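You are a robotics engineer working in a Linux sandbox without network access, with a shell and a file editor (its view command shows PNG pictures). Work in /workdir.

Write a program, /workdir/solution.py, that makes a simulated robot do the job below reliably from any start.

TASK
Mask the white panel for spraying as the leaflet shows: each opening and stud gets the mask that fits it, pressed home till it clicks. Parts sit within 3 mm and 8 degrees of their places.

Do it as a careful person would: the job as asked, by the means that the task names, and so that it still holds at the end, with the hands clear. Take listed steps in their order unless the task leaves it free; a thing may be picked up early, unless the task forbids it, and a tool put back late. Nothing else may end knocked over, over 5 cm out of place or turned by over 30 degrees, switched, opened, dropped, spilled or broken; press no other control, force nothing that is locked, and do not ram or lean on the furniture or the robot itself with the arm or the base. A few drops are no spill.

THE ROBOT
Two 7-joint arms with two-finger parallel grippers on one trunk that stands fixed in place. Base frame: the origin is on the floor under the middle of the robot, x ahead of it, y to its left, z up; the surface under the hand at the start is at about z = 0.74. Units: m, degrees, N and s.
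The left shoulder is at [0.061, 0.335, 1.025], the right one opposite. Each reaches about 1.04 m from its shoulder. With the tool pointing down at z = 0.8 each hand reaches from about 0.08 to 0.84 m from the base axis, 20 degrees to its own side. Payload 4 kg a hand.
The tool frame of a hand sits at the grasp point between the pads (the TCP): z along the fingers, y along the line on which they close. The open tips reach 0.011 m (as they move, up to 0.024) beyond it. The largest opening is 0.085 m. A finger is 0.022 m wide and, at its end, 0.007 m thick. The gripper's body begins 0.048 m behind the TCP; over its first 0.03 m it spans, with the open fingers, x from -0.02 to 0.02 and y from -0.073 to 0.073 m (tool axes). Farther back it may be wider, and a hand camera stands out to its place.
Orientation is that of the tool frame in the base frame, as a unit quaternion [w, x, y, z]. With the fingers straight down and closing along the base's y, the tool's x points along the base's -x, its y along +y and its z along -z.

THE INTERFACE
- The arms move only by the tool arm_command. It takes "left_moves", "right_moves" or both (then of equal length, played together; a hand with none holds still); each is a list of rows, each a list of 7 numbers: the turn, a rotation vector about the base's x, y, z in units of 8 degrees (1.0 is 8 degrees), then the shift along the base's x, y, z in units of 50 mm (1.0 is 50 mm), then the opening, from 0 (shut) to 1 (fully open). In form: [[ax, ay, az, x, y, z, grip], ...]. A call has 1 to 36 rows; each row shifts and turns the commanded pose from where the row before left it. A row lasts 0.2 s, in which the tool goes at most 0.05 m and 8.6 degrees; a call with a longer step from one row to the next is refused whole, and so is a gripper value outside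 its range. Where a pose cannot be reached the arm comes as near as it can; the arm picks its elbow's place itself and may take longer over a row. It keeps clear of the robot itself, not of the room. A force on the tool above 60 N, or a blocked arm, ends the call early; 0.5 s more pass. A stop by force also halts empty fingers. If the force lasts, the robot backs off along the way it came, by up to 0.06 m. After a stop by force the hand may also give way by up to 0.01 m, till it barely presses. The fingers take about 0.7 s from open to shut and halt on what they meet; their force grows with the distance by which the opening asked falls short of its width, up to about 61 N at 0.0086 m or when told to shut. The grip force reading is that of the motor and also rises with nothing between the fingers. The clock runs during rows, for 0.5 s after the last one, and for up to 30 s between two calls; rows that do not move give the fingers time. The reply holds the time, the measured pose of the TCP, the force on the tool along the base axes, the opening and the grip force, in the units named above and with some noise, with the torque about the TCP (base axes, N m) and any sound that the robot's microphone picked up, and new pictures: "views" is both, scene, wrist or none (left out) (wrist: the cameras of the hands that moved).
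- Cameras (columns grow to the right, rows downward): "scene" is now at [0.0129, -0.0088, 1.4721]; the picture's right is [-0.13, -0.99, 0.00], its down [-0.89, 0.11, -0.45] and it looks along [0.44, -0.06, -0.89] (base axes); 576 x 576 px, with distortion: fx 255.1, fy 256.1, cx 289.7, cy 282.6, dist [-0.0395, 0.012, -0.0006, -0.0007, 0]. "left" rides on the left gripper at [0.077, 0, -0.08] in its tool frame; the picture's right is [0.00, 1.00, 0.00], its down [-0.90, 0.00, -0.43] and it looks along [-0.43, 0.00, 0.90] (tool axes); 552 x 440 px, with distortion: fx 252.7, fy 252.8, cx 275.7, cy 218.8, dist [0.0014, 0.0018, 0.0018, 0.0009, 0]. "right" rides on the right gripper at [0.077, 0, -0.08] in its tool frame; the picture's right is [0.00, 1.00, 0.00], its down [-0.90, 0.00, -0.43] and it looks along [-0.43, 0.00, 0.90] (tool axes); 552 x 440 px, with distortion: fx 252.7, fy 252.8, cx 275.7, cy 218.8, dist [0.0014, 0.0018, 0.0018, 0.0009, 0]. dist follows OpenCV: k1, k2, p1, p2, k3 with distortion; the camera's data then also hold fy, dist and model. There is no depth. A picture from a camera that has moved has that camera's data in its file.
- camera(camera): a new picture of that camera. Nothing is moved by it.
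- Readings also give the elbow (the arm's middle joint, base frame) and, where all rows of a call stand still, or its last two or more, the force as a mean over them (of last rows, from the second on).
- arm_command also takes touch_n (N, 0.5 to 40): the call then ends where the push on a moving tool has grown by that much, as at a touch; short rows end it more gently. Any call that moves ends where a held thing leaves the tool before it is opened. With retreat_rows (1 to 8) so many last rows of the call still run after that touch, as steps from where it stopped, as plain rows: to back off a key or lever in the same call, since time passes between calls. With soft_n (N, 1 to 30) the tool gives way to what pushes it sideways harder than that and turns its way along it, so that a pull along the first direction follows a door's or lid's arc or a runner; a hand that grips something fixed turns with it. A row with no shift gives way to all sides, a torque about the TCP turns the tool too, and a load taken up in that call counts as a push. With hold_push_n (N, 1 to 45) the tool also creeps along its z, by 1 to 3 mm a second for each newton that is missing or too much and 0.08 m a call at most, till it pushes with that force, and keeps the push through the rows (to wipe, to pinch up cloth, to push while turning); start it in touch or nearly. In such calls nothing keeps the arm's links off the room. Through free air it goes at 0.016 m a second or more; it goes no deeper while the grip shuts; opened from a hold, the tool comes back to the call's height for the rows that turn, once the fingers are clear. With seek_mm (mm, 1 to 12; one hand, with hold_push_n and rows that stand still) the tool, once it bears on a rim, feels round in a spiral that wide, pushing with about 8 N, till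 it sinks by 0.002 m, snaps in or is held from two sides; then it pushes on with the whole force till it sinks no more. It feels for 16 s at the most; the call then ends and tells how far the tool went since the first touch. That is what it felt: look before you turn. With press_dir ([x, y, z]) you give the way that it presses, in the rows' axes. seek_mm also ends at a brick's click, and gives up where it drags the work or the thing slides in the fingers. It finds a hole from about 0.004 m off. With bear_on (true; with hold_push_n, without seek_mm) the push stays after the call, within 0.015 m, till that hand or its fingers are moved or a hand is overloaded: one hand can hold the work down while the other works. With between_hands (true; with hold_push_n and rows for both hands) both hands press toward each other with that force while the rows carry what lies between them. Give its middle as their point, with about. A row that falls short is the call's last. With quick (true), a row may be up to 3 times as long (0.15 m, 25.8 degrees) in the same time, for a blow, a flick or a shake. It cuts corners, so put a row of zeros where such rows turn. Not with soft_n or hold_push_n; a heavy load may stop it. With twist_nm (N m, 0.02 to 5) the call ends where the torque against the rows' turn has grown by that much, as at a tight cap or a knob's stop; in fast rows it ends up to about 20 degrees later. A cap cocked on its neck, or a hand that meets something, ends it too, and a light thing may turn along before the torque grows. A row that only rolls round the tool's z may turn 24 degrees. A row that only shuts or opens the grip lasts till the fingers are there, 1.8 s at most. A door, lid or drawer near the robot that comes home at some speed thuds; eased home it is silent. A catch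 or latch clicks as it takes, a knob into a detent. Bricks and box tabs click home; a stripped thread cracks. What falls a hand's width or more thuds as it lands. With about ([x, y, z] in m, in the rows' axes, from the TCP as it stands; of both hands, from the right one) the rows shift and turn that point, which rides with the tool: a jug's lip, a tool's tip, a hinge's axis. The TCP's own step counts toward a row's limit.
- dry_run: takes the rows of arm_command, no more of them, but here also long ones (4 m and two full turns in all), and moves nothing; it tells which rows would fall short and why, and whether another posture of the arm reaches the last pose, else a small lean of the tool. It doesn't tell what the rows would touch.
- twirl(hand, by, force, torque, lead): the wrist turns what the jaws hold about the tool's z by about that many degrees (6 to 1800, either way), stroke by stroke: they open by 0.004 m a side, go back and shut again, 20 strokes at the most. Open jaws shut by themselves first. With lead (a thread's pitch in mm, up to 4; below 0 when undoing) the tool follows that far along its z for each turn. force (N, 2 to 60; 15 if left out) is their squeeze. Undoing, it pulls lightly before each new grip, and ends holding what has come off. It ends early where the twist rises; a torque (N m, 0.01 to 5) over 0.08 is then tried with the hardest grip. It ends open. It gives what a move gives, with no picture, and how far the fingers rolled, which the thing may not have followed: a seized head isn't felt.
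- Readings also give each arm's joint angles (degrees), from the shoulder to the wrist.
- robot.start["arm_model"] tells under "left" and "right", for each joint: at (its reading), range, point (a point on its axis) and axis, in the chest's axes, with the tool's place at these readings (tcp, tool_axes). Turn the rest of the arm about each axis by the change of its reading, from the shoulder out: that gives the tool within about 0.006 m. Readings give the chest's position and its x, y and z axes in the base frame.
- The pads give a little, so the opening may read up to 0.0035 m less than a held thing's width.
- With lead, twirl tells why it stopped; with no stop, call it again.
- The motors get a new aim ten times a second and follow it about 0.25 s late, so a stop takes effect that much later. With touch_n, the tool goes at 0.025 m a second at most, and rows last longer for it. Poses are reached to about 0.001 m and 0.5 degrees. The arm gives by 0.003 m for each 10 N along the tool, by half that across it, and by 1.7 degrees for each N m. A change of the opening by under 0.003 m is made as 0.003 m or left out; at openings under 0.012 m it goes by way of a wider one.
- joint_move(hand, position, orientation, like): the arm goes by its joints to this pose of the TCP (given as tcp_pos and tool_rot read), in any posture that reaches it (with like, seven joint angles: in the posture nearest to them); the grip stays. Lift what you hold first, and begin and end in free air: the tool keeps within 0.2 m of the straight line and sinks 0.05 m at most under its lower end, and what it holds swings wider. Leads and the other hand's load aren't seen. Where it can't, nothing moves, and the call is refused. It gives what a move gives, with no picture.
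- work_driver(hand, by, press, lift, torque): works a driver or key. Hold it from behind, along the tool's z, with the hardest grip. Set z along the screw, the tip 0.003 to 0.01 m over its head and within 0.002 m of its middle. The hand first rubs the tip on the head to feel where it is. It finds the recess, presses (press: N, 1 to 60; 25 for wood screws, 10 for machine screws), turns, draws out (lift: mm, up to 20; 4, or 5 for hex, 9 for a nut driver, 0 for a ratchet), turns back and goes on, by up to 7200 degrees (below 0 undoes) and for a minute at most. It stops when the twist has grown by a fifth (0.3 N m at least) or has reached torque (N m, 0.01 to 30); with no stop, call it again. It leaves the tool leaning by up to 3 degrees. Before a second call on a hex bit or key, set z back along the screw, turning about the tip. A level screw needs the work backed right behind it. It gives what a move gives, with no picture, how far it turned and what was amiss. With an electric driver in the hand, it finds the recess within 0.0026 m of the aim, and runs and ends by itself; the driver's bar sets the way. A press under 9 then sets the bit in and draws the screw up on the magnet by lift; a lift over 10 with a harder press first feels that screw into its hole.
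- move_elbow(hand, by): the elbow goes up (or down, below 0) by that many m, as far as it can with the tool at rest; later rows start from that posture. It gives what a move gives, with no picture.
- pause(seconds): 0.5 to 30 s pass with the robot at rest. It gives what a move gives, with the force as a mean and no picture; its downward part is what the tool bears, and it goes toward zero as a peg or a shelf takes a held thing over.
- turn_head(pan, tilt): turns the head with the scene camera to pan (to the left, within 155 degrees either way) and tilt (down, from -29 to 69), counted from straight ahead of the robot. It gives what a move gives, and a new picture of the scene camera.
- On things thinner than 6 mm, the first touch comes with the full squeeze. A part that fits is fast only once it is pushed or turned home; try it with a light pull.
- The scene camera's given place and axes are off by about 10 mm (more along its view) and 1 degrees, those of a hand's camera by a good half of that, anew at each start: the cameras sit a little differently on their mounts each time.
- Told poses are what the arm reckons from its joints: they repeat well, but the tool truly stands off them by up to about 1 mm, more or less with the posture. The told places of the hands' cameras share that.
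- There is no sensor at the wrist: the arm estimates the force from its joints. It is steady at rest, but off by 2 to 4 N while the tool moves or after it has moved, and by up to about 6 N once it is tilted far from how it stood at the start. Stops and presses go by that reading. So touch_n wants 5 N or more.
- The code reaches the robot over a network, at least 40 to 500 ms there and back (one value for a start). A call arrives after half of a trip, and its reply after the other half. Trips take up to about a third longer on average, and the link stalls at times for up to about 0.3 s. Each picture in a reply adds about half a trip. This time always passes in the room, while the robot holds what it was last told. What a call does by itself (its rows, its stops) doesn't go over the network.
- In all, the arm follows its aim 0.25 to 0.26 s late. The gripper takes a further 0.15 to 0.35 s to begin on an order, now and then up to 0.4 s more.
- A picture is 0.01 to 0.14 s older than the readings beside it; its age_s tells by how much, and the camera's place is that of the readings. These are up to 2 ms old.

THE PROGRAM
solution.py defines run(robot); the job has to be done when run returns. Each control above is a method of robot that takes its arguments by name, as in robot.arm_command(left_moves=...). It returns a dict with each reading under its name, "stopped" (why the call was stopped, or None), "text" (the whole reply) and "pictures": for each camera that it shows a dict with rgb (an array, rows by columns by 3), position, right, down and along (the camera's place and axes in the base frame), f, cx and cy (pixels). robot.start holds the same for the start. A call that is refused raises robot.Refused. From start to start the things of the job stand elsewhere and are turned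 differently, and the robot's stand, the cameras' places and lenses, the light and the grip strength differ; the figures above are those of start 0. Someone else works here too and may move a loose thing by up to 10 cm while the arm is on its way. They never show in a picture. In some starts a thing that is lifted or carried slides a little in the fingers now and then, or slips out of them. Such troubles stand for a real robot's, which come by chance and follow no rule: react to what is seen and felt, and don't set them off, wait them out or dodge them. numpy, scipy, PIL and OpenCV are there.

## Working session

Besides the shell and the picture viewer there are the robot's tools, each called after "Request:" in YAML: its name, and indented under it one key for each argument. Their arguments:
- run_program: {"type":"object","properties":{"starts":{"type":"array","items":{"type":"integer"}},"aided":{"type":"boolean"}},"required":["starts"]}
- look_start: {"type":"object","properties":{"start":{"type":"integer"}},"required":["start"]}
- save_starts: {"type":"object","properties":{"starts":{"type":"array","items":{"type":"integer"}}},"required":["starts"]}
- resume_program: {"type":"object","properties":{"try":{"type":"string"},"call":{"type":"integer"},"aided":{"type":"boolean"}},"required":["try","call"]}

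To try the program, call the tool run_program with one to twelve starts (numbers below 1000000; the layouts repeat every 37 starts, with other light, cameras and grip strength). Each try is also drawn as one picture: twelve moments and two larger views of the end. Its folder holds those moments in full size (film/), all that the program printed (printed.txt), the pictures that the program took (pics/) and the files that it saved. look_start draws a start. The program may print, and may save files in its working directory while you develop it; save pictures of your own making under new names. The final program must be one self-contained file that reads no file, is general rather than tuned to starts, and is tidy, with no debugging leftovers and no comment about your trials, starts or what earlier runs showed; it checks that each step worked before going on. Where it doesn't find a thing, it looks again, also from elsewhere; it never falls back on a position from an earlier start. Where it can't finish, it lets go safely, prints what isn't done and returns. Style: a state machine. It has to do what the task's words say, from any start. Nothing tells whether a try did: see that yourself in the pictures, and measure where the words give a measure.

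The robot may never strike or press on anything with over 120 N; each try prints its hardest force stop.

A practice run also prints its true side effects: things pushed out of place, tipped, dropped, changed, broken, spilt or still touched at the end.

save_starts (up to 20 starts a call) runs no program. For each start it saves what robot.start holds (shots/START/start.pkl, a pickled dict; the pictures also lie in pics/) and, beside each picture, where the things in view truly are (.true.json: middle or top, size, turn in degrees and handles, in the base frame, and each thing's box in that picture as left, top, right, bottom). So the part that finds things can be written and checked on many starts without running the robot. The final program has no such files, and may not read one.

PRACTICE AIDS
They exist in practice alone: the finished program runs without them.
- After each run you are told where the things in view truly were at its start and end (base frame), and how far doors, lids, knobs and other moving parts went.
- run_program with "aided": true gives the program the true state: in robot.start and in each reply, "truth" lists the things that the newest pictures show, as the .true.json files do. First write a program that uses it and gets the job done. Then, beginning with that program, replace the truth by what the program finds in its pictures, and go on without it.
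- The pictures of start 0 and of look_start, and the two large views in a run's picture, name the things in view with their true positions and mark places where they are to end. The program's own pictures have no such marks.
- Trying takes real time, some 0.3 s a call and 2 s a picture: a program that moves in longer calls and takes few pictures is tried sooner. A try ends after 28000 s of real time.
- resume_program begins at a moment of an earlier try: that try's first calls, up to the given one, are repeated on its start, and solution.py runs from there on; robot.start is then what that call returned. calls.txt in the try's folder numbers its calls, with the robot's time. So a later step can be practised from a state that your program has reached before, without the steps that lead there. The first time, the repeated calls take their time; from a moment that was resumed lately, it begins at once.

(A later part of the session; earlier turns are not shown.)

View /tmp/m.png

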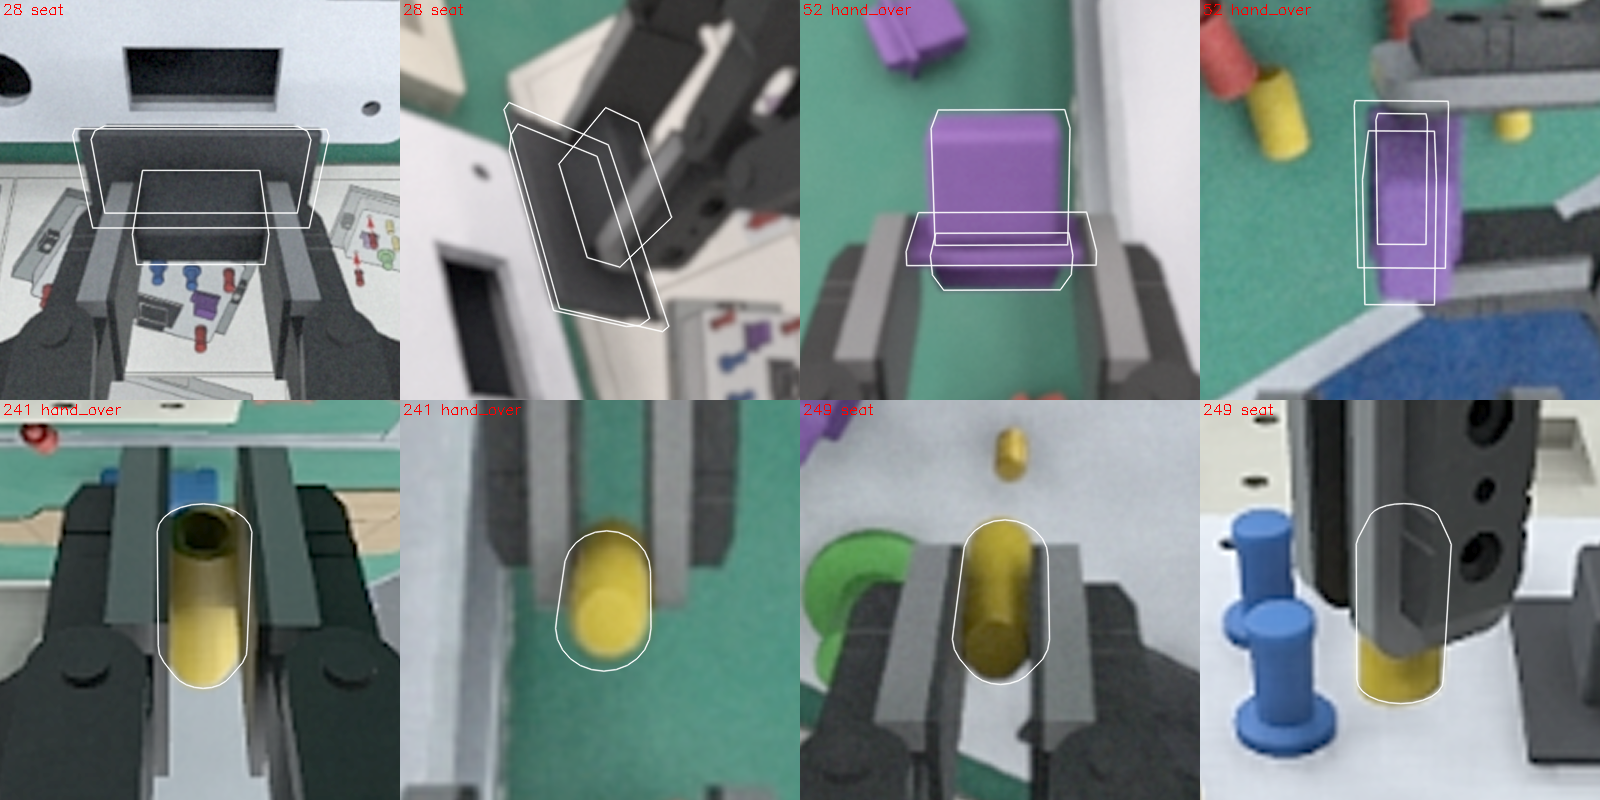

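```bash
cd /workdir; wc -l src/*; cat dev/build.sh; cat src/j_job.py
```

```text
   133 src/a_geometry.py
   171 src/b_arms.py
    96 src/c_camera.py
   185 src/d_panel.py
    99 src/e_masks.py
   253 src/f_fit.py
   224 src/g_bench.py
   206 src/h_rig.py
   335 src/i_plan.py
   393 src/j_job.py
  2095 total
#!/bin/bash
cd /workdir
if [ "$1" = final ]; then cat src/*.py > solution.py; else cat src/*.py dev/trace.py $1 > solution.py; fi
python3 -c "compile(open('solution.py').read(),'s','exec'); exec(open('solution.py').read())" && wc -l solution.py


# ---------------------------------------------------------------- the job

# Looks at the bench: the target (x, y) and the eye (x, y, z) from the panel's foot, and the hand's yaw.
# They are given for the left hand and mirrored for the right one.
OVERVIEW = ((-0.05, 0.17), (-0.21, 0.17, 0.39), 5)
OVER_PANEL = ((0.024, -0.013), (-0.07, 0.04, 0.21), 45)
ROUND_TRIP = (((-0.1, 0.17), (-0.14, 0.2, 0.31), 10), ((0.14, 0.27), (0, 0.27, 0.36), 20),
              ((0.02, 0.18), (0.03, 0.28, 0.31), 90), ((-0.04, 0.15), (0.03, 0.2, 0.31), 160), OVER_PANEL)
CLOSER_LOOKS = (((-0.1, 0.38), (-0.15, 0.33, 0.26), 30), ((0.17, 0.37), (0.07, 0.36, 0.28), 60),
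                ((0.09, 0.07), (0.08, 0.17, 0.25), 90), ((0.09, 0.03), (0.04, 0.06, 0.25), 30),
                ((-0.13, 0.05), (-0.17, 0.09, 0.22), 20))
PATIENCE = 14


class State(Enum):
    LOCATE = auto()
    SURVEY = auto()
    CHOOSE = auto()
    PICK = auto()
    DISPATCH = auto()
    HAND_OVER = auto()
    SEAT = auto()
    PRESS = auto()
    SET_DOWN = auto()
    RECOVER = auto()
    INSPECT = auto()
    GIVE_UP = auto()
    FINISH = auto()
    DONE = auto()


class Job:
    """The state machine. Each state is a method that returns the next state."""

    def __init__(self, robot):
        self.bench = Bench()
        self.rig = Rig(robot, self.bench)
        self.troubles = (Setback, robot.Refused, np.linalg.LinAlgError)
        self.planner = self.chosen = self.unpressed = None
        self.only_to_move = self.calibrated = False
        self.failures, self.watched_from = [], []
        self.detours = self.tries_in_hand = self.vain_presses = 0

    def run(self):
        state = State.LOCATE
        while state is not State.DONE:
            try:
                state = getattr(self, state.name.lower())()
            except self.troubles as trouble:
                print('%s: %s' % (state.name.lower().replace('_', ' '), trouble))
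                self.detours += 1
                state = {State.GIVE_UP: State.FINISH, State.FINISH: State.DONE}.get(state, State.RECOVER)
            if self.detours > PATIENCE and state not in (State.FINISH, State.DONE):
                state = State.GIVE_UP
        for kind in KINDS:
            if self.bench.free_places(kind):
                print('not done: %d x %s' % (len(self.bench.free_places(kind)), kind.name))

    @property
    def carrier(self):
        return next((hand for hand in self.rig.hands if hand.load is not None), None)

    @property
    def next_kind(self):
        return next((kind for kind in KINDS if self.bench.free_places(kind)), None)

    # -- looking

    def tour(self, stations):
        """Views from the stations by both hands; over the panel they take turns."""
        rig, bench, views = self.rig, self.bench, []
        for (tx, ty), (x, y, z), yaw in stations:
            for lookers in [rig.hands] if y > 0.15 else [[hand] for hand in rig.hands]:
                goals = {hand: hand.park for hand in rig.hands}
                for hand in lookers:
                    hand.grip = FULL_OPENING
                    eye = bench.point(x, y * hand.side, z) + 0.02 * min(self.detours, 1) * turn(Z, 137 * self.detours) @ X
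                    goals[hand] = survey_pose(bench, hand, bench.point(tx, ty * hand.side), eye, yaw)
                rig.travel(goals)
                views += [rig.look(hand) for hand in lookers]
        return views

    def take_stock(self, views):
        """Finds the loose masks in the views; if any are missing, it takes closer looks round the bench."""
        bench = self.bench
        for stations in ((), CLOSER_LOOKS):
            views = views + self.tour(stations)
            for view in views:
                bench.register(view)
                view.doubt = 0.8 * MM
            bench.set_up(bench.panel, bench.find_leaflet(views))
            self.strike_off(views)
            bench.find_masks(views)
            if len(bench.loose) == sum(len(bench.free_places(kind)) for kind in KINDS):
                break

    def locate(self):
        """Finds the panel, calibrates the cameras on it, and takes stock of the masks."""
        rig, bench = self.rig, self.bench
        x, y = ((0.6, 0.17), (0.7, 0.3), (0.5, 0.3))[self.detours % 3]
        for hand in rig.hands:
            hand.grip = FULL_OPENING
        rig.travel({hand: sighting_pose(np.array([x, y * hand.side, TABLE_Z]), (-0.42, 0, 1), 0.42,
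                                        turn(Z, 5 * hand.side) @ -X) for hand in rig.hands})
        views = [rig.look(hand) for hand in rig.hands]
        score, panel = max(map(spot_panel, views), key=lambda found: found[0])
        if score < 0.55:
            raise Setback('the panel is not in sight')
        bench.set_up(panel)
        views += self.tour(ROUND_TRIP)
        panel, useful = calibrate(views, panel, rig.hands)
        if any(sum(view.hand is hand for view in useful) < 2 for hand in rig.hands):
            raise Setback('too few pictures show the panel')
        balance(useful, panel)
        bench.set_up(panel)
        self.calibrated = True
        self.take_stock(views)
        return State.CHOOSE

    def survey(self):
        self.take_stock(self.tour((OVERVIEW,) + ROUND_TRIP))
        return State.CHOOSE

    def measure_load(self, hand, views):
        """Finds how the mask sits between the fingers; returns its pose as the views show it, and the sightings."""
        load, kind = hand.load, as_held(hand.load.kind, hand.opening)
        guess = Mask(kind, hand.pose @ load.pose)
        sightings = self.bench.sightings(views, kind, guess.middle, kind.radius + 12 * MM)
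        pivot = pose(p=Z * (tip_depth(hand.opening) - 6 * MM))
        best, enough = Mask(kind, guess.pose, 0), len(sightings) >= (2 if self.tries_in_hand < 3 else 1)
        for pitch, slide, doubt in ((0, 0, 2), (0, 0, 8), (0, 6, 8), (20, 0, 8), (-20, 0, 8), (40, 3, 8), (-40, 3, 8)):
            if enough and best.score < (0.9 if (pitch, slide) == (0, 0) else 0.78):
                start = hand.pose @ pivot @ pose(turn(Y, pitch), Z * slide * MM) @ inverse(pivot) @ load.pose
                fit = align(kind, start, sightings, None, spread(hand.pose[:3, :3], (5 * MM, MM, 5 * MM), (1, doubt, 1)))
                best = fit if fit.score > best.score + 0.015 else best
        if best.score < 0.6:
            raise Setback("the %s doesn't show between the fingers" % kind.name)
        load.pose = kind.squared(inverse(hand.pose) @ best.pose, Y)
        return Mask(kind, hand.pose @ load.pose, best.score), sightings

    def in_place(self, views, kind, index):
        """Whether the views show a mask sitting at its place."""
        mask, place = self.bench.seated[kind, index], self.bench.place(kind, index)
        sightings = self.bench.sightings(views, kind, mask.middle, kind.radius + 8 * MM, mask)
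        if not sightings:
            return False
        seen = align(kind, mask.pose, sightings, None, spread(np.eye(3), (MM, MM, 4 * MM), 2))
        return seen.score > 0.5 and norm(seen.pose[:3, 3] - place[:3, 3]) < 2.5 * MM

    def strike_off(self, views):
        """Forgets, and returns, the seated masks that the views don't show at their places."""
        amiss = [key for key in self.bench.seated if not self.in_place(views, *key)]
        return [self.bench.seated.pop(key) for key in amiss]

    # -- getting a mask

    def choose(self):
        """Decides which mask comes next and how to take it up."""
        kind, bench = self.next_kind, self.bench
        if kind is None:
            return State.INSPECT
        masks = [mask for mask in bench.loose if mask.kind is kind]
        if not masks:
            raise Setback('no %s in sight' % kind.name)
        for mask, index in itertools.product(masks, bench.free_places(kind)):
            offset = mask.pose[:3, 3] - bench.place(kind, index)[:3, 3]
            if norm(offset[:2]) < 3 * MM and offset[2] < 9 * MM and angle(mask.axis, Z) < 12 and self.vain_presses < 2:
                self.unpressed = (mask, index)
                return State.PRESS
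        neighbours = [other for other in bench.loose if any(0 < norm(other.middle - mask.middle) < 0.06 for mask in masks)]
        self.planner = Planner(self.rig, kind)
        for candidates, self.only_to_move in ((masks, False), (masks, True), (neighbours, True)):
            self.chosen = self.planner.pick(candidates, self.failures, self.only_to_move)
            if self.chosen:
                return State.PICK
        raise Setback('no room for the fingers round the %s' % kind.name)

    def pick(self):
        """Checks from close by that the mask lies where it did, takes it and lifts it."""
        rig, bench = self.rig, self.bench
        _, hand, mask, grip, tool, opening = self.chosen
        kind, idle = mask.kind, rig.other(hand)
        self.failures.append(self.chosen)
        hand.grip = opening
        rig.travel({hand: backed(tool, STANDOFF), idle: idle.park})
        view = rig.look(hand)
        bench.register(view)
        view.doubt = 0.2 * MM
        sightings = bench.sightings([view], kind, mask.middle, kind.radius + 12 * MM, mask)
        tilt = 0.1 if mask.flat else 3
        seen = align(kind, mask.pose, sightings, bench.floor, spread(np.eye(3), 4 * MM, (tilt, tilt, 15))) if sightings else None
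        if seen is None or seen.score < 0.7:
            raise Setback('the %s is not where it was' % kind.name)
        choices = (seen.pose @ inverse(mask.pose) @ tool, shifted(tool, seen.middle - mask.middle))
        shift, degrees = norm(seen.middle - mask.middle), gap(seen.pose, mask.pose)[1]
        mask.pose = seen.pose
        mask.hollow += hollowness(mask, sightings) if kind is CAP else 0
        (tightness, opening), tool = min(((self.planner.opening_for(mask, grip, T), T) for T in choices[:1 + (degrees < 4)]),
                                         key=lambda option: option[0][0])
        wrong_end = mask.hollow < 0
        if wrong_end:
            mask.turn_over()
        if wrong_end and not self.only_to_move or shift > 6 * MM or np.isinf(tightness + hand.strain(tool)):
            self.failures.pop()
            self.detours += 1
            return State.CHOOSE
        as_told = view.told @ hand.mount_error @ inverse(view.camera)
        hand.grip = opening
        rig.feel_in(hand, as_told @ tool)
        rig.set_grip(hand, carrying_grip(kind))
        if not hand.grips_something() or hand.opening > grip.passage + 3 * MM:
            rig.set_grip(hand, opening)
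            raise Setback('the fingers missed the %s' % kind.name)
        bench.loose.remove(mask)
        mask.pose = kind.squared(inverse(hand.pose) @ as_told @ mask.pose, Y)
        hand.load, self.watched_from, self.tries_in_hand, self.vain_presses = mask, [], 0, 0
        if not rig.glide(hand, shifted(hand.pose, 25 * MM * Z), 8 * MM) or not hand.grips_something():
            raise Setback('the %s slipped as it was lifted' % kind.name)
        self.failures.pop()
        return State.DISPATCH

    def dispatch(self):
        """Sends the held mask to its place, to the other hand, or to a better spot on the table."""
        hand = self.carrier
        self.tries_in_hand += 1
        if not self.only_to_move and self.tries_in_hand <= 4:
            if self.planner.seating(hand, hand.load.pose):
                return State.SEAT
            if self.planner.meeting(hand, hand.load.pose, hand.opening):
                return State.HAND_OVER
        return State.SET_DOWN

    def hand_over(self):
        """The other hand takes the mask by its handle."""
        rig, giver = self.rig, self.carrier
        taker, mask, kind = rig.other(giver), giver.load, giver.load.kind
        meeting = self.planner.meeting(giver, mask.pose, giver.opening)
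        taker.grip = meeting.grip.passage + RELEASE
        rig.travel({giver: meeting.place @ inverse(mask.pose), taker: backed(meeting.place @ meeting.tool, STANDOFF)})
        views = [rig.look(giver), rig.look(taker)]
        views[0].doubt = 0.3 * MM
        seen, sightings = self.measure_load(giver, views)
        mask.hollow += hollowness(seen, sightings) if kind is CAP else 0
        if mask.hollow < 0:
            mask.turn_over()
            return State.DISPATCH
        views[0].doubt, views[1].doubt = 1.5 * MM, 0.2 * MM
        goal = align(seen.kind, seen.pose, sightings, None, spread(np.eye(3), 2 * MM, 0.1), (2, 1, 0.5)).pose @ meeting.tool
        shift, degrees = gap(backed(goal, STANDOFF), taker.pose)
        if (shift > 0.025 or degrees > 15 or np.isinf(taker.strain(goal))
                or not self.planner.fit_together(mask.pose @ meeting.tool, giver.opening, meeting.grip, 1.2 * MM)):
            return State.DISPATCH
        rig.feel_in(taker, goal)
        rig.set_grip(taker, carrying_grip(kind))
        if not taker.grips_something() or abs(taker.opening + MM - meeting.grip.width) > (5 if kind is CAP else 3.5) * MM:
            rig.let_go(taker, -STANDOFF * taker.pose[:3, 2])
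            raise Setback('the second hand missed the %s' % kind.name)
        mask.pose = inverse(taker.pose) @ goal @ inverse(meeting.tool)
        mask.pose = kind.squared(mask.pose, Y)
        taker.load, self.tries_in_hand = mask, 0
        rig.let_go(giver, -STANDOFF * giver.pose[:3, 2])
        if not taker.grips_something():
            raise Setback('the %s slipped between the hands' % kind.name)
        return State.DISPATCH

    def set_down(self):
        """Lays the held mask on a bare spot, from where it can be taken up in a better way."""
        rig, hand = self.rig, self.carrier
        mask, idle = hand.load, rig.other(hand)
        self.detours += 1
        tool = resting_place(self.bench, hand)
        if tool is None:
            raise Setback('no bare spot for the %s' % mask.kind.name)
        rig.travel({hand: shifted(tool, 20 * MM * Z), idle: idle.park})
        rig.glide(hand, tool, 4 * MM, touch_n=6)
        held = hand.pose @ mask.pose
        R = mask.kind.laid_flat(held[:3, :3])
        lying = pose(R, carry(held, mask.kind.middle) - R @ mask.kind.middle)
        rig.let_go(hand, 40 * MM * Z)
        mask.pose, mask.flat = shifted(lying, -Z * resting(mask.kind, lying, self.bench.floor)[0]), True
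        self.bench.loose.append(mask)
        return State.CHOOSE

    # -- putting it in

    def seat(self):
        """Lines the mask up over its place by both cameras and presses it home."""
        rig, bench, hand = self.rig, self.bench, self.carrier
        watcher, mask, kind = rig.other(hand), hand.load, hand.load.kind
        _, index, place = self.planner.seating(hand, mask.pose)
        hover = shifted(place, Z * (HOVER - kind.foot))
        hand.grip, watcher.grip = carrying_grip(kind), FULL_OPENING
        tool = hover @ inverse(mask.pose)
        watching = self.planner.watching_pose(hand, tool, hover[:3, 3], self.watched_from)
        if watching is None:
            raise Setback('no place from which to watch')
        rig.travel({hand: tool, watcher: watching})
        views = [rig.look(hand), rig.look(watcher)]
        self.watched_from.append(views[1].eye)
        for view in views:
            view.doubt = (0.3 if bench.register(view, [Mask(kind, hover)]) > 25 else 1.2) * MM
        seen, _ = self.measure_load(hand, views)
        if norm(seen.pose[:3, 3] - hover[:3, 3]) > 6 * MM or angle(seen.axis, Z) > 8:
            self.watched_from.pop()
            return State.DISPATCH
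        home = place @ inverse(mask.pose)
        depth = STUD.top if kind is CAP else -kind.foot
        rig.settle(hand, shifted(home, Z * (depth + 18 * MM)))
        rig.settle(hand, shifted(home, Z * (depth + 2.5 * MM)))
        clicked, short = rig.press_down(hand, home, depth - 3 * MM)
        if not hand.grips_something():
            raise Setback('the %s slipped at its place' % kind.name)
        if not clicked and short > depth - 4 * MM:
            rig.glide(hand, shifted(hand.pose, 20 * MM * Z), 8 * MM)
            if kind is CAP:
                mask.hollow = min(mask.hollow, 1.5) - 1
                if mask.hollow < 0:
                    mask.turn_over()
            raise Setback("the %s didn't go in" % kind.name)
        rig.let_go(hand, 45 * MM * Z)
        mask.pose = place
        if not clicked:
            bench.loose.append(mask)
            return State.CHOOSE
        bench.seated[kind, index] = mask
        view = rig.look(watcher)
        view.local, view.doubt = views[1].local, 0.3 * MM
        if not self.in_place([view], kind, index):
            del bench.seated[kind, index]
            raise Setback("the %s doesn't show at its place" % kind.name)
        self.failures, self.detours, self.vain_presses = [], 0, 0
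        return State.CHOOSE

    def press(self):
        """Presses a mask that stands in its place home with the shut fingers."""
        rig, bench = self.rig, self.bench
        mask, index = self.unpressed
        hand, home = pressing_pose(rig, mask, index)
        idle = rig.other(hand)
        hand.grip = 0
        rig.travel({hand: shifted(home, 30 * MM * Z), idle: idle.park})
        rig.settle(hand, shifted(home, 12 * MM * Z))
        clicked, _ = rig.press_down(hand, home, np.inf)
        rig.glide(hand, shifted(hand.pose, 30 * MM * Z))
        self.vain_presses = 0 if clicked else self.vain_presses + 1
        if not clicked:
            raise Setback("the %s doesn't click home" % mask.kind.name)
        bench.loose.remove(mask)
        mask.pose = bench.place(mask.kind, index)
        bench.seated[mask.kind, index] = mask
        return State.CHOOSE

    # -- mishaps and the end

    def recover(self):
        """Gets the hands clear, then goes on with what is still held, or looks again."""
        rig = self.rig
        rig.play({hand: [] for hand in rig.hands})
        for hand in rig.hands:
            if not hand.grips_something():
                hand.load = None
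        rig.travel({hand: shifted(hand.pose, Z * max(0, -self.bench.headroom(carry(hand.pose, hand.skin()))))
                    for hand in rig.hands})
        return State.DISPATCH if self.carrier else State.SURVEY if self.calibrated else State.LOCATE

    def inspect(self):
        """Looks the panel over; a mask that isn't at its place is dealt with again."""
        views = self.tour([OVER_PANEL])
        for view in views:
            self.bench.register(view)
            view.doubt = 0.5 * MM
        amiss = self.strike_off(views)
        if amiss:
            raise Setback('not at its place: ' + ', '.join(mask.kind.name for mask in amiss))
        return State.FINISH

    def give_up(self):
        if self.carrier:
            self.set_down()
        return State.FINISH

    def finish(self):
        if self.carrier:
            self.rig.glide(self.carrier, shifted(self.carrier.pose, -0.2 * Z), 5 * MM, touch_n=6)
            self.rig.let_go(self.carrier, 60 * MM * Z)
        self.rig.travel({hand: hand.park for hand in self.rig.hands})
        return State.DONE


def run(robot):
    Job(robot).run()
```

```bash
cd /workdir; cat src/h_rig.py
```

```text
# ---------------------------------------------------------------- commanding the arms

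RELEASE = 8 * MM
FEELING_PUSH, PUSHES = 8, (22, 34, 45)


class Setback(Exception):
    """A step didn't work; the job goes on by recovering from it."""


class Rig:
    """Both arms behind the robot's interface: plays tracks of poses and finds safe routes."""

    def __init__(self, robot, bench):
        self.robot, self.bench = robot, bench
        self.hands = (Hand('left', robot.start), Hand('right', robot.start))
        self.clicked, self.stopped = False, None

    def other(self, hand):
        return self.hands[hand is self.hands[0]]

    def look(self, hand):
        return View(self.robot.camera(camera=hand.name)['pictures'][hand.name], hand, self.hands)

    def play(self, tracks, **options):
        """Moves hands along their tracks and lets them come to rest."""
        rows = {hand: self.rows(hand, track) for hand, track in tracks.items()}
        length = max(map(len, rows.values())) + 2
        for first in range(0, length, 36):
            moves = {hand.name + '_moves': [(own[i] if i < len(own) else [0.0] * 6) + [hand.grip / FULL_OPENING]
                                            for i in range(first, min(first + 36, length))]
                     for hand, own in rows.items()}
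            self.read(self.robot.arm_command(**moves, **options))
            if self.stopped or any(hand.stuck for hand in self.hands):
                return

    def read(self, reply):
        for hand in self.hands:
            hand.read(reply)
            hand.stuck = hand.name + ' hand out of reach' in reply['text']
        sounds = ' '.join(text for text in reply['text'].splitlines() if text.startswith('heard'))
        self.clicked |= 'snap' in sounds or 'click' in sounds
        self.stopped = reply['stopped']

    @staticmethod
    def rows(hand, track):
        steps = [hand.pose]
        for T in track:
            steps += line(steps[-1], T, 0.049)
        return [(np.degrees(rotvec(B[:3, :3] @ A[:3, :3].T)) / 8).tolist() + ((B - A)[:3, 3] / 0.05).tolist()
                for A, B in zip(steps, steps[1:])]

    def set_grip(self, hand, opening):
        hand.grip = float(min(opening, FULL_OPENING))
        self.play({hand: []})

    def glide(self, hand, goal, stride=0.02, **options):
        """Goes straight to the goal; False if the move was stopped."""
        self.play({hand: line(hand.pose, goal, stride)}, **options)
        return not self.stopped

    def settle(self, hand, goal):
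        """Goes straight to the goal and takes out what the arm falls short by."""
        for _ in range(3):
            if not self.glide(hand, goal):
                raise Setback(self.stopped)
            distance, degrees = gap(hand.pose, goal)
            if distance < 0.35 * MM and degrees < 0.5:
                break

    def feel_in(self, hand, goal):
        """Slides the open fingers round something; backs out again if they meet anything on the way."""
        self.settle(hand, backed(goal, 35 * MM))
        if not self.glide(hand, goal, 5 * MM, touch_n=7):
            if gap(hand.pose, goal)[0] > 2.5 * MM:
                self.glide(hand, backed(hand.pose, 40 * MM))
                raise Setback('the fingers met something on their way in')
            self.glide(hand, backed(hand.pose, 4 * MM))

    def let_go(self, hand, way_out):
        self.set_grip(hand, hand.opening + RELEASE + MM)
        hand.load = None
        self.glide(hand, shifted(hand.pose, way_out))

    def push(self, hand, force, way=-Z, **options):
        self.play({hand: [hand.pose] * 7}, hold_push_n=force, press_dir=way.tolist(), **options)

    def press_down(self, hand, home, rim):
        """Presses towards a tool pose, ever harder until a click, then eases off.

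        While the tool is more than rim above that pose, it only feels round for the way in.
        Returns whether it clicked, and how far above the pose the tool came to a halt.
        """
        def short():
            return hand.pose[2, 3] - home[2, 3]

        def under_way():
            return not self.clicked and -6 * MM < short() <= rim

        # An arm that bears down gives way outwards, so it is sent a little inwards.
        way = unit(0.2 * unit((hand.shoulder - home[:3, 3]) * (1, 1, 0)) - Z)
        self.clicked = False
        self.push(hand, FEELING_PUSH)
        if not self.clicked and short() > rim:
            self.push(hand, FEELING_PUSH, seek_mm=4)
        if under_way() and hand.grip > 0:
            self.set_grip(hand, 0)
        for force in PUSHES:
            if under_way():
                self.push(hand, force, way)
        if under_way():
            self.glide(hand, shifted(hand.pose, 2.5 * MM * way))
        halt = short()
        self.push(hand, 3, way)
        return self.clicked, halt

    @staticmethod
    def apart(hand, A, other, B):
        """The room between two hands with their tools at A and B."""
        if other.load is not None:
            hand, A, other, B = other, B, hand, A
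        return box_distance(carry(inverse(B) @ A, hand.skin()), hand_boxes(max(other.grip, other.opening)))

    def routes(self, hand, goal):
        """Tracks to the goal, the most direct first; near the bench they only go straight up and down."""
        skin = hand.skin()
        start, end = (shifted(T, Z * max(0, -self.bench.headroom(carry(T, skin)))) for T in (hand.pose, goal))
        rise = line(hand.pose, start, 0.025) if start[2, 3] > hand.pose[2, 3] else []
        descent = line(end, goal, 0.025) if end[2, 3] > goal[2, 3] else []
        lifts = (0, 0.025, 0.05, 0.09, 0.15, 0.22)
        for aside, lifts in ((0, (None,) + lifts), (0.14 * hand.side * Y, lifts), (-0.12 * X, lifts), (0, lifts[4:])):
            for lift in lifts:
                height = max(start[2, 3], end[2, 3]) + (lift or 0)
                a, b = (T if lift is None else shifted(T, Z * (height - T[2, 3])) for T in (start, end))
                track = self.track_through(hand, [start, a, shifted(a, aside), shifted(b, aside), b, end])
                halves = [(A + B) / 2 for A, B in zip([start] + track, track)]
                if track and all(self.bench.headroom(carry(T, skin)) > -3 * MM for T in track + halves):
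                    yield rise + track + descent
                    break

    @staticmethod
    def track_through(hand, stops):
        """A track through six stops that turns the way round which the wrist can follow; empty if there is none."""
        for winding in (0, 1, -1):
            track = [hand.pulled_in(T) for i, (A, B) in enumerate(zip(stops, stops[1:]))
                     if i == 2 or not np.allclose(A, B) for T in blend(A, B, winding * (i == 2))]
            rolls = np.array([hand.joints] + [hand.posture(T) for T in track])[:, [4, 6]].sum(1)
            if abs(rolls[0] + ((np.diff(rolls) + 180) % 360 - 180).sum() - rolls[-1]) < 90:
                least = np.minimum(hand.leeway(stops[0]) - 2, (0,) * 7 + (9,))
                return track if all((hand.leeway(T) > least).all() for T in track) else []
        return []

    def clear_together(self, tracks):
        """Whether the hands keep apart when these tracks are played at once."""
        a, b = self.hands
        tracks = [[hand.pose] + tracks.get(hand, []) for hand in self.hands]
        least = min(0.035, *(0.8 * self.apart(a, tracks[0][i], b, tracks[1][i]) for i in (0, -1)))
        for i in range(max(map(len, tracks))):
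            A, B = (track[min(i, len(track) - 1)] for track in tracks)
            if self.apart(a, A, b, B) <= least:
                return False
        return True

    def timed(self, goals):
        """Tracks to the goals, played at once or one after the other, on which the hands keep apart."""
        for count in (1, 4):
            choices = [list(itertools.islice(self.routes(hand, goal), count)) for hand, goal in goals.items()]
            for choice in itertools.product(*choices):
                tracks = dict(zip(goals, choice))
                timings = [{**tracks, second: [second.pose] * int(share * len(tracks[first])) + tracks[second]}
                           for share in (0.5, 1) for first, second in itertools.permutations(tracks, 2)]
                for timing in filter(self.clear_together, [tracks] + timings):
                    return timing
        return None

    def travel(self, goals):
        """Takes hands to their goals; if there is no direct way, then by way of their parks."""
        for detour in [{}] + [{hand: hand.park} for hand in sorted(goals, key=lambda hand: hand.load is not None)]:
            for hand in goals:
                self.straighten(hand)
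            aside = detour and self.timed(detour)
            if aside:
                self.play(aside)
            tracks = None if aside and self.stopped else self.timed(goals)
            if tracks:
                self.play(tracks)
            if (aside or tracks) and self.stopped:
                raise Setback(self.stopped)
            misses = np.array([gap(hand.pose, goal) for hand, goal in goals.items()])
            if tracks and (misses < (0.012, 6)).all():
                return
        raise Setback('no clear way for the arms')

    def straighten(self, hand):
        """Gives an arm its usual posture back if its elbow has sagged, its wrist has flipped or a joint is at its end."""
        sag = hand.shoulder[2] + hand.links(hand.pose)[0][2] - hand.elbow[2]
        if sag > 0.04 and hand.joints[5] > 0:
            self.read(self.robot.move_elbow(hand=hand.name, by=float(sag)))
        if hand.joints[5] < 0 or (abs(hand.joints) > JOINT_LIMITS - 1).any():
            self.glide(hand, shifted(hand.pose, (-0.05, 0, max(0.02, 0.98 - hand.pose[2, 3]))))
            goal = shifted(hand.park, 0.08 * Z)
            x, y, z, w = Rotation.from_matrix(goal[:3, :3]).as_quat().tolist()
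            self.read(self.robot.joint_move(hand=hand.name, position=goal[:3, 3].tolist(), orientation=[w, x, y, z],
                                            like=hand.posture(goal).tolist()))
```

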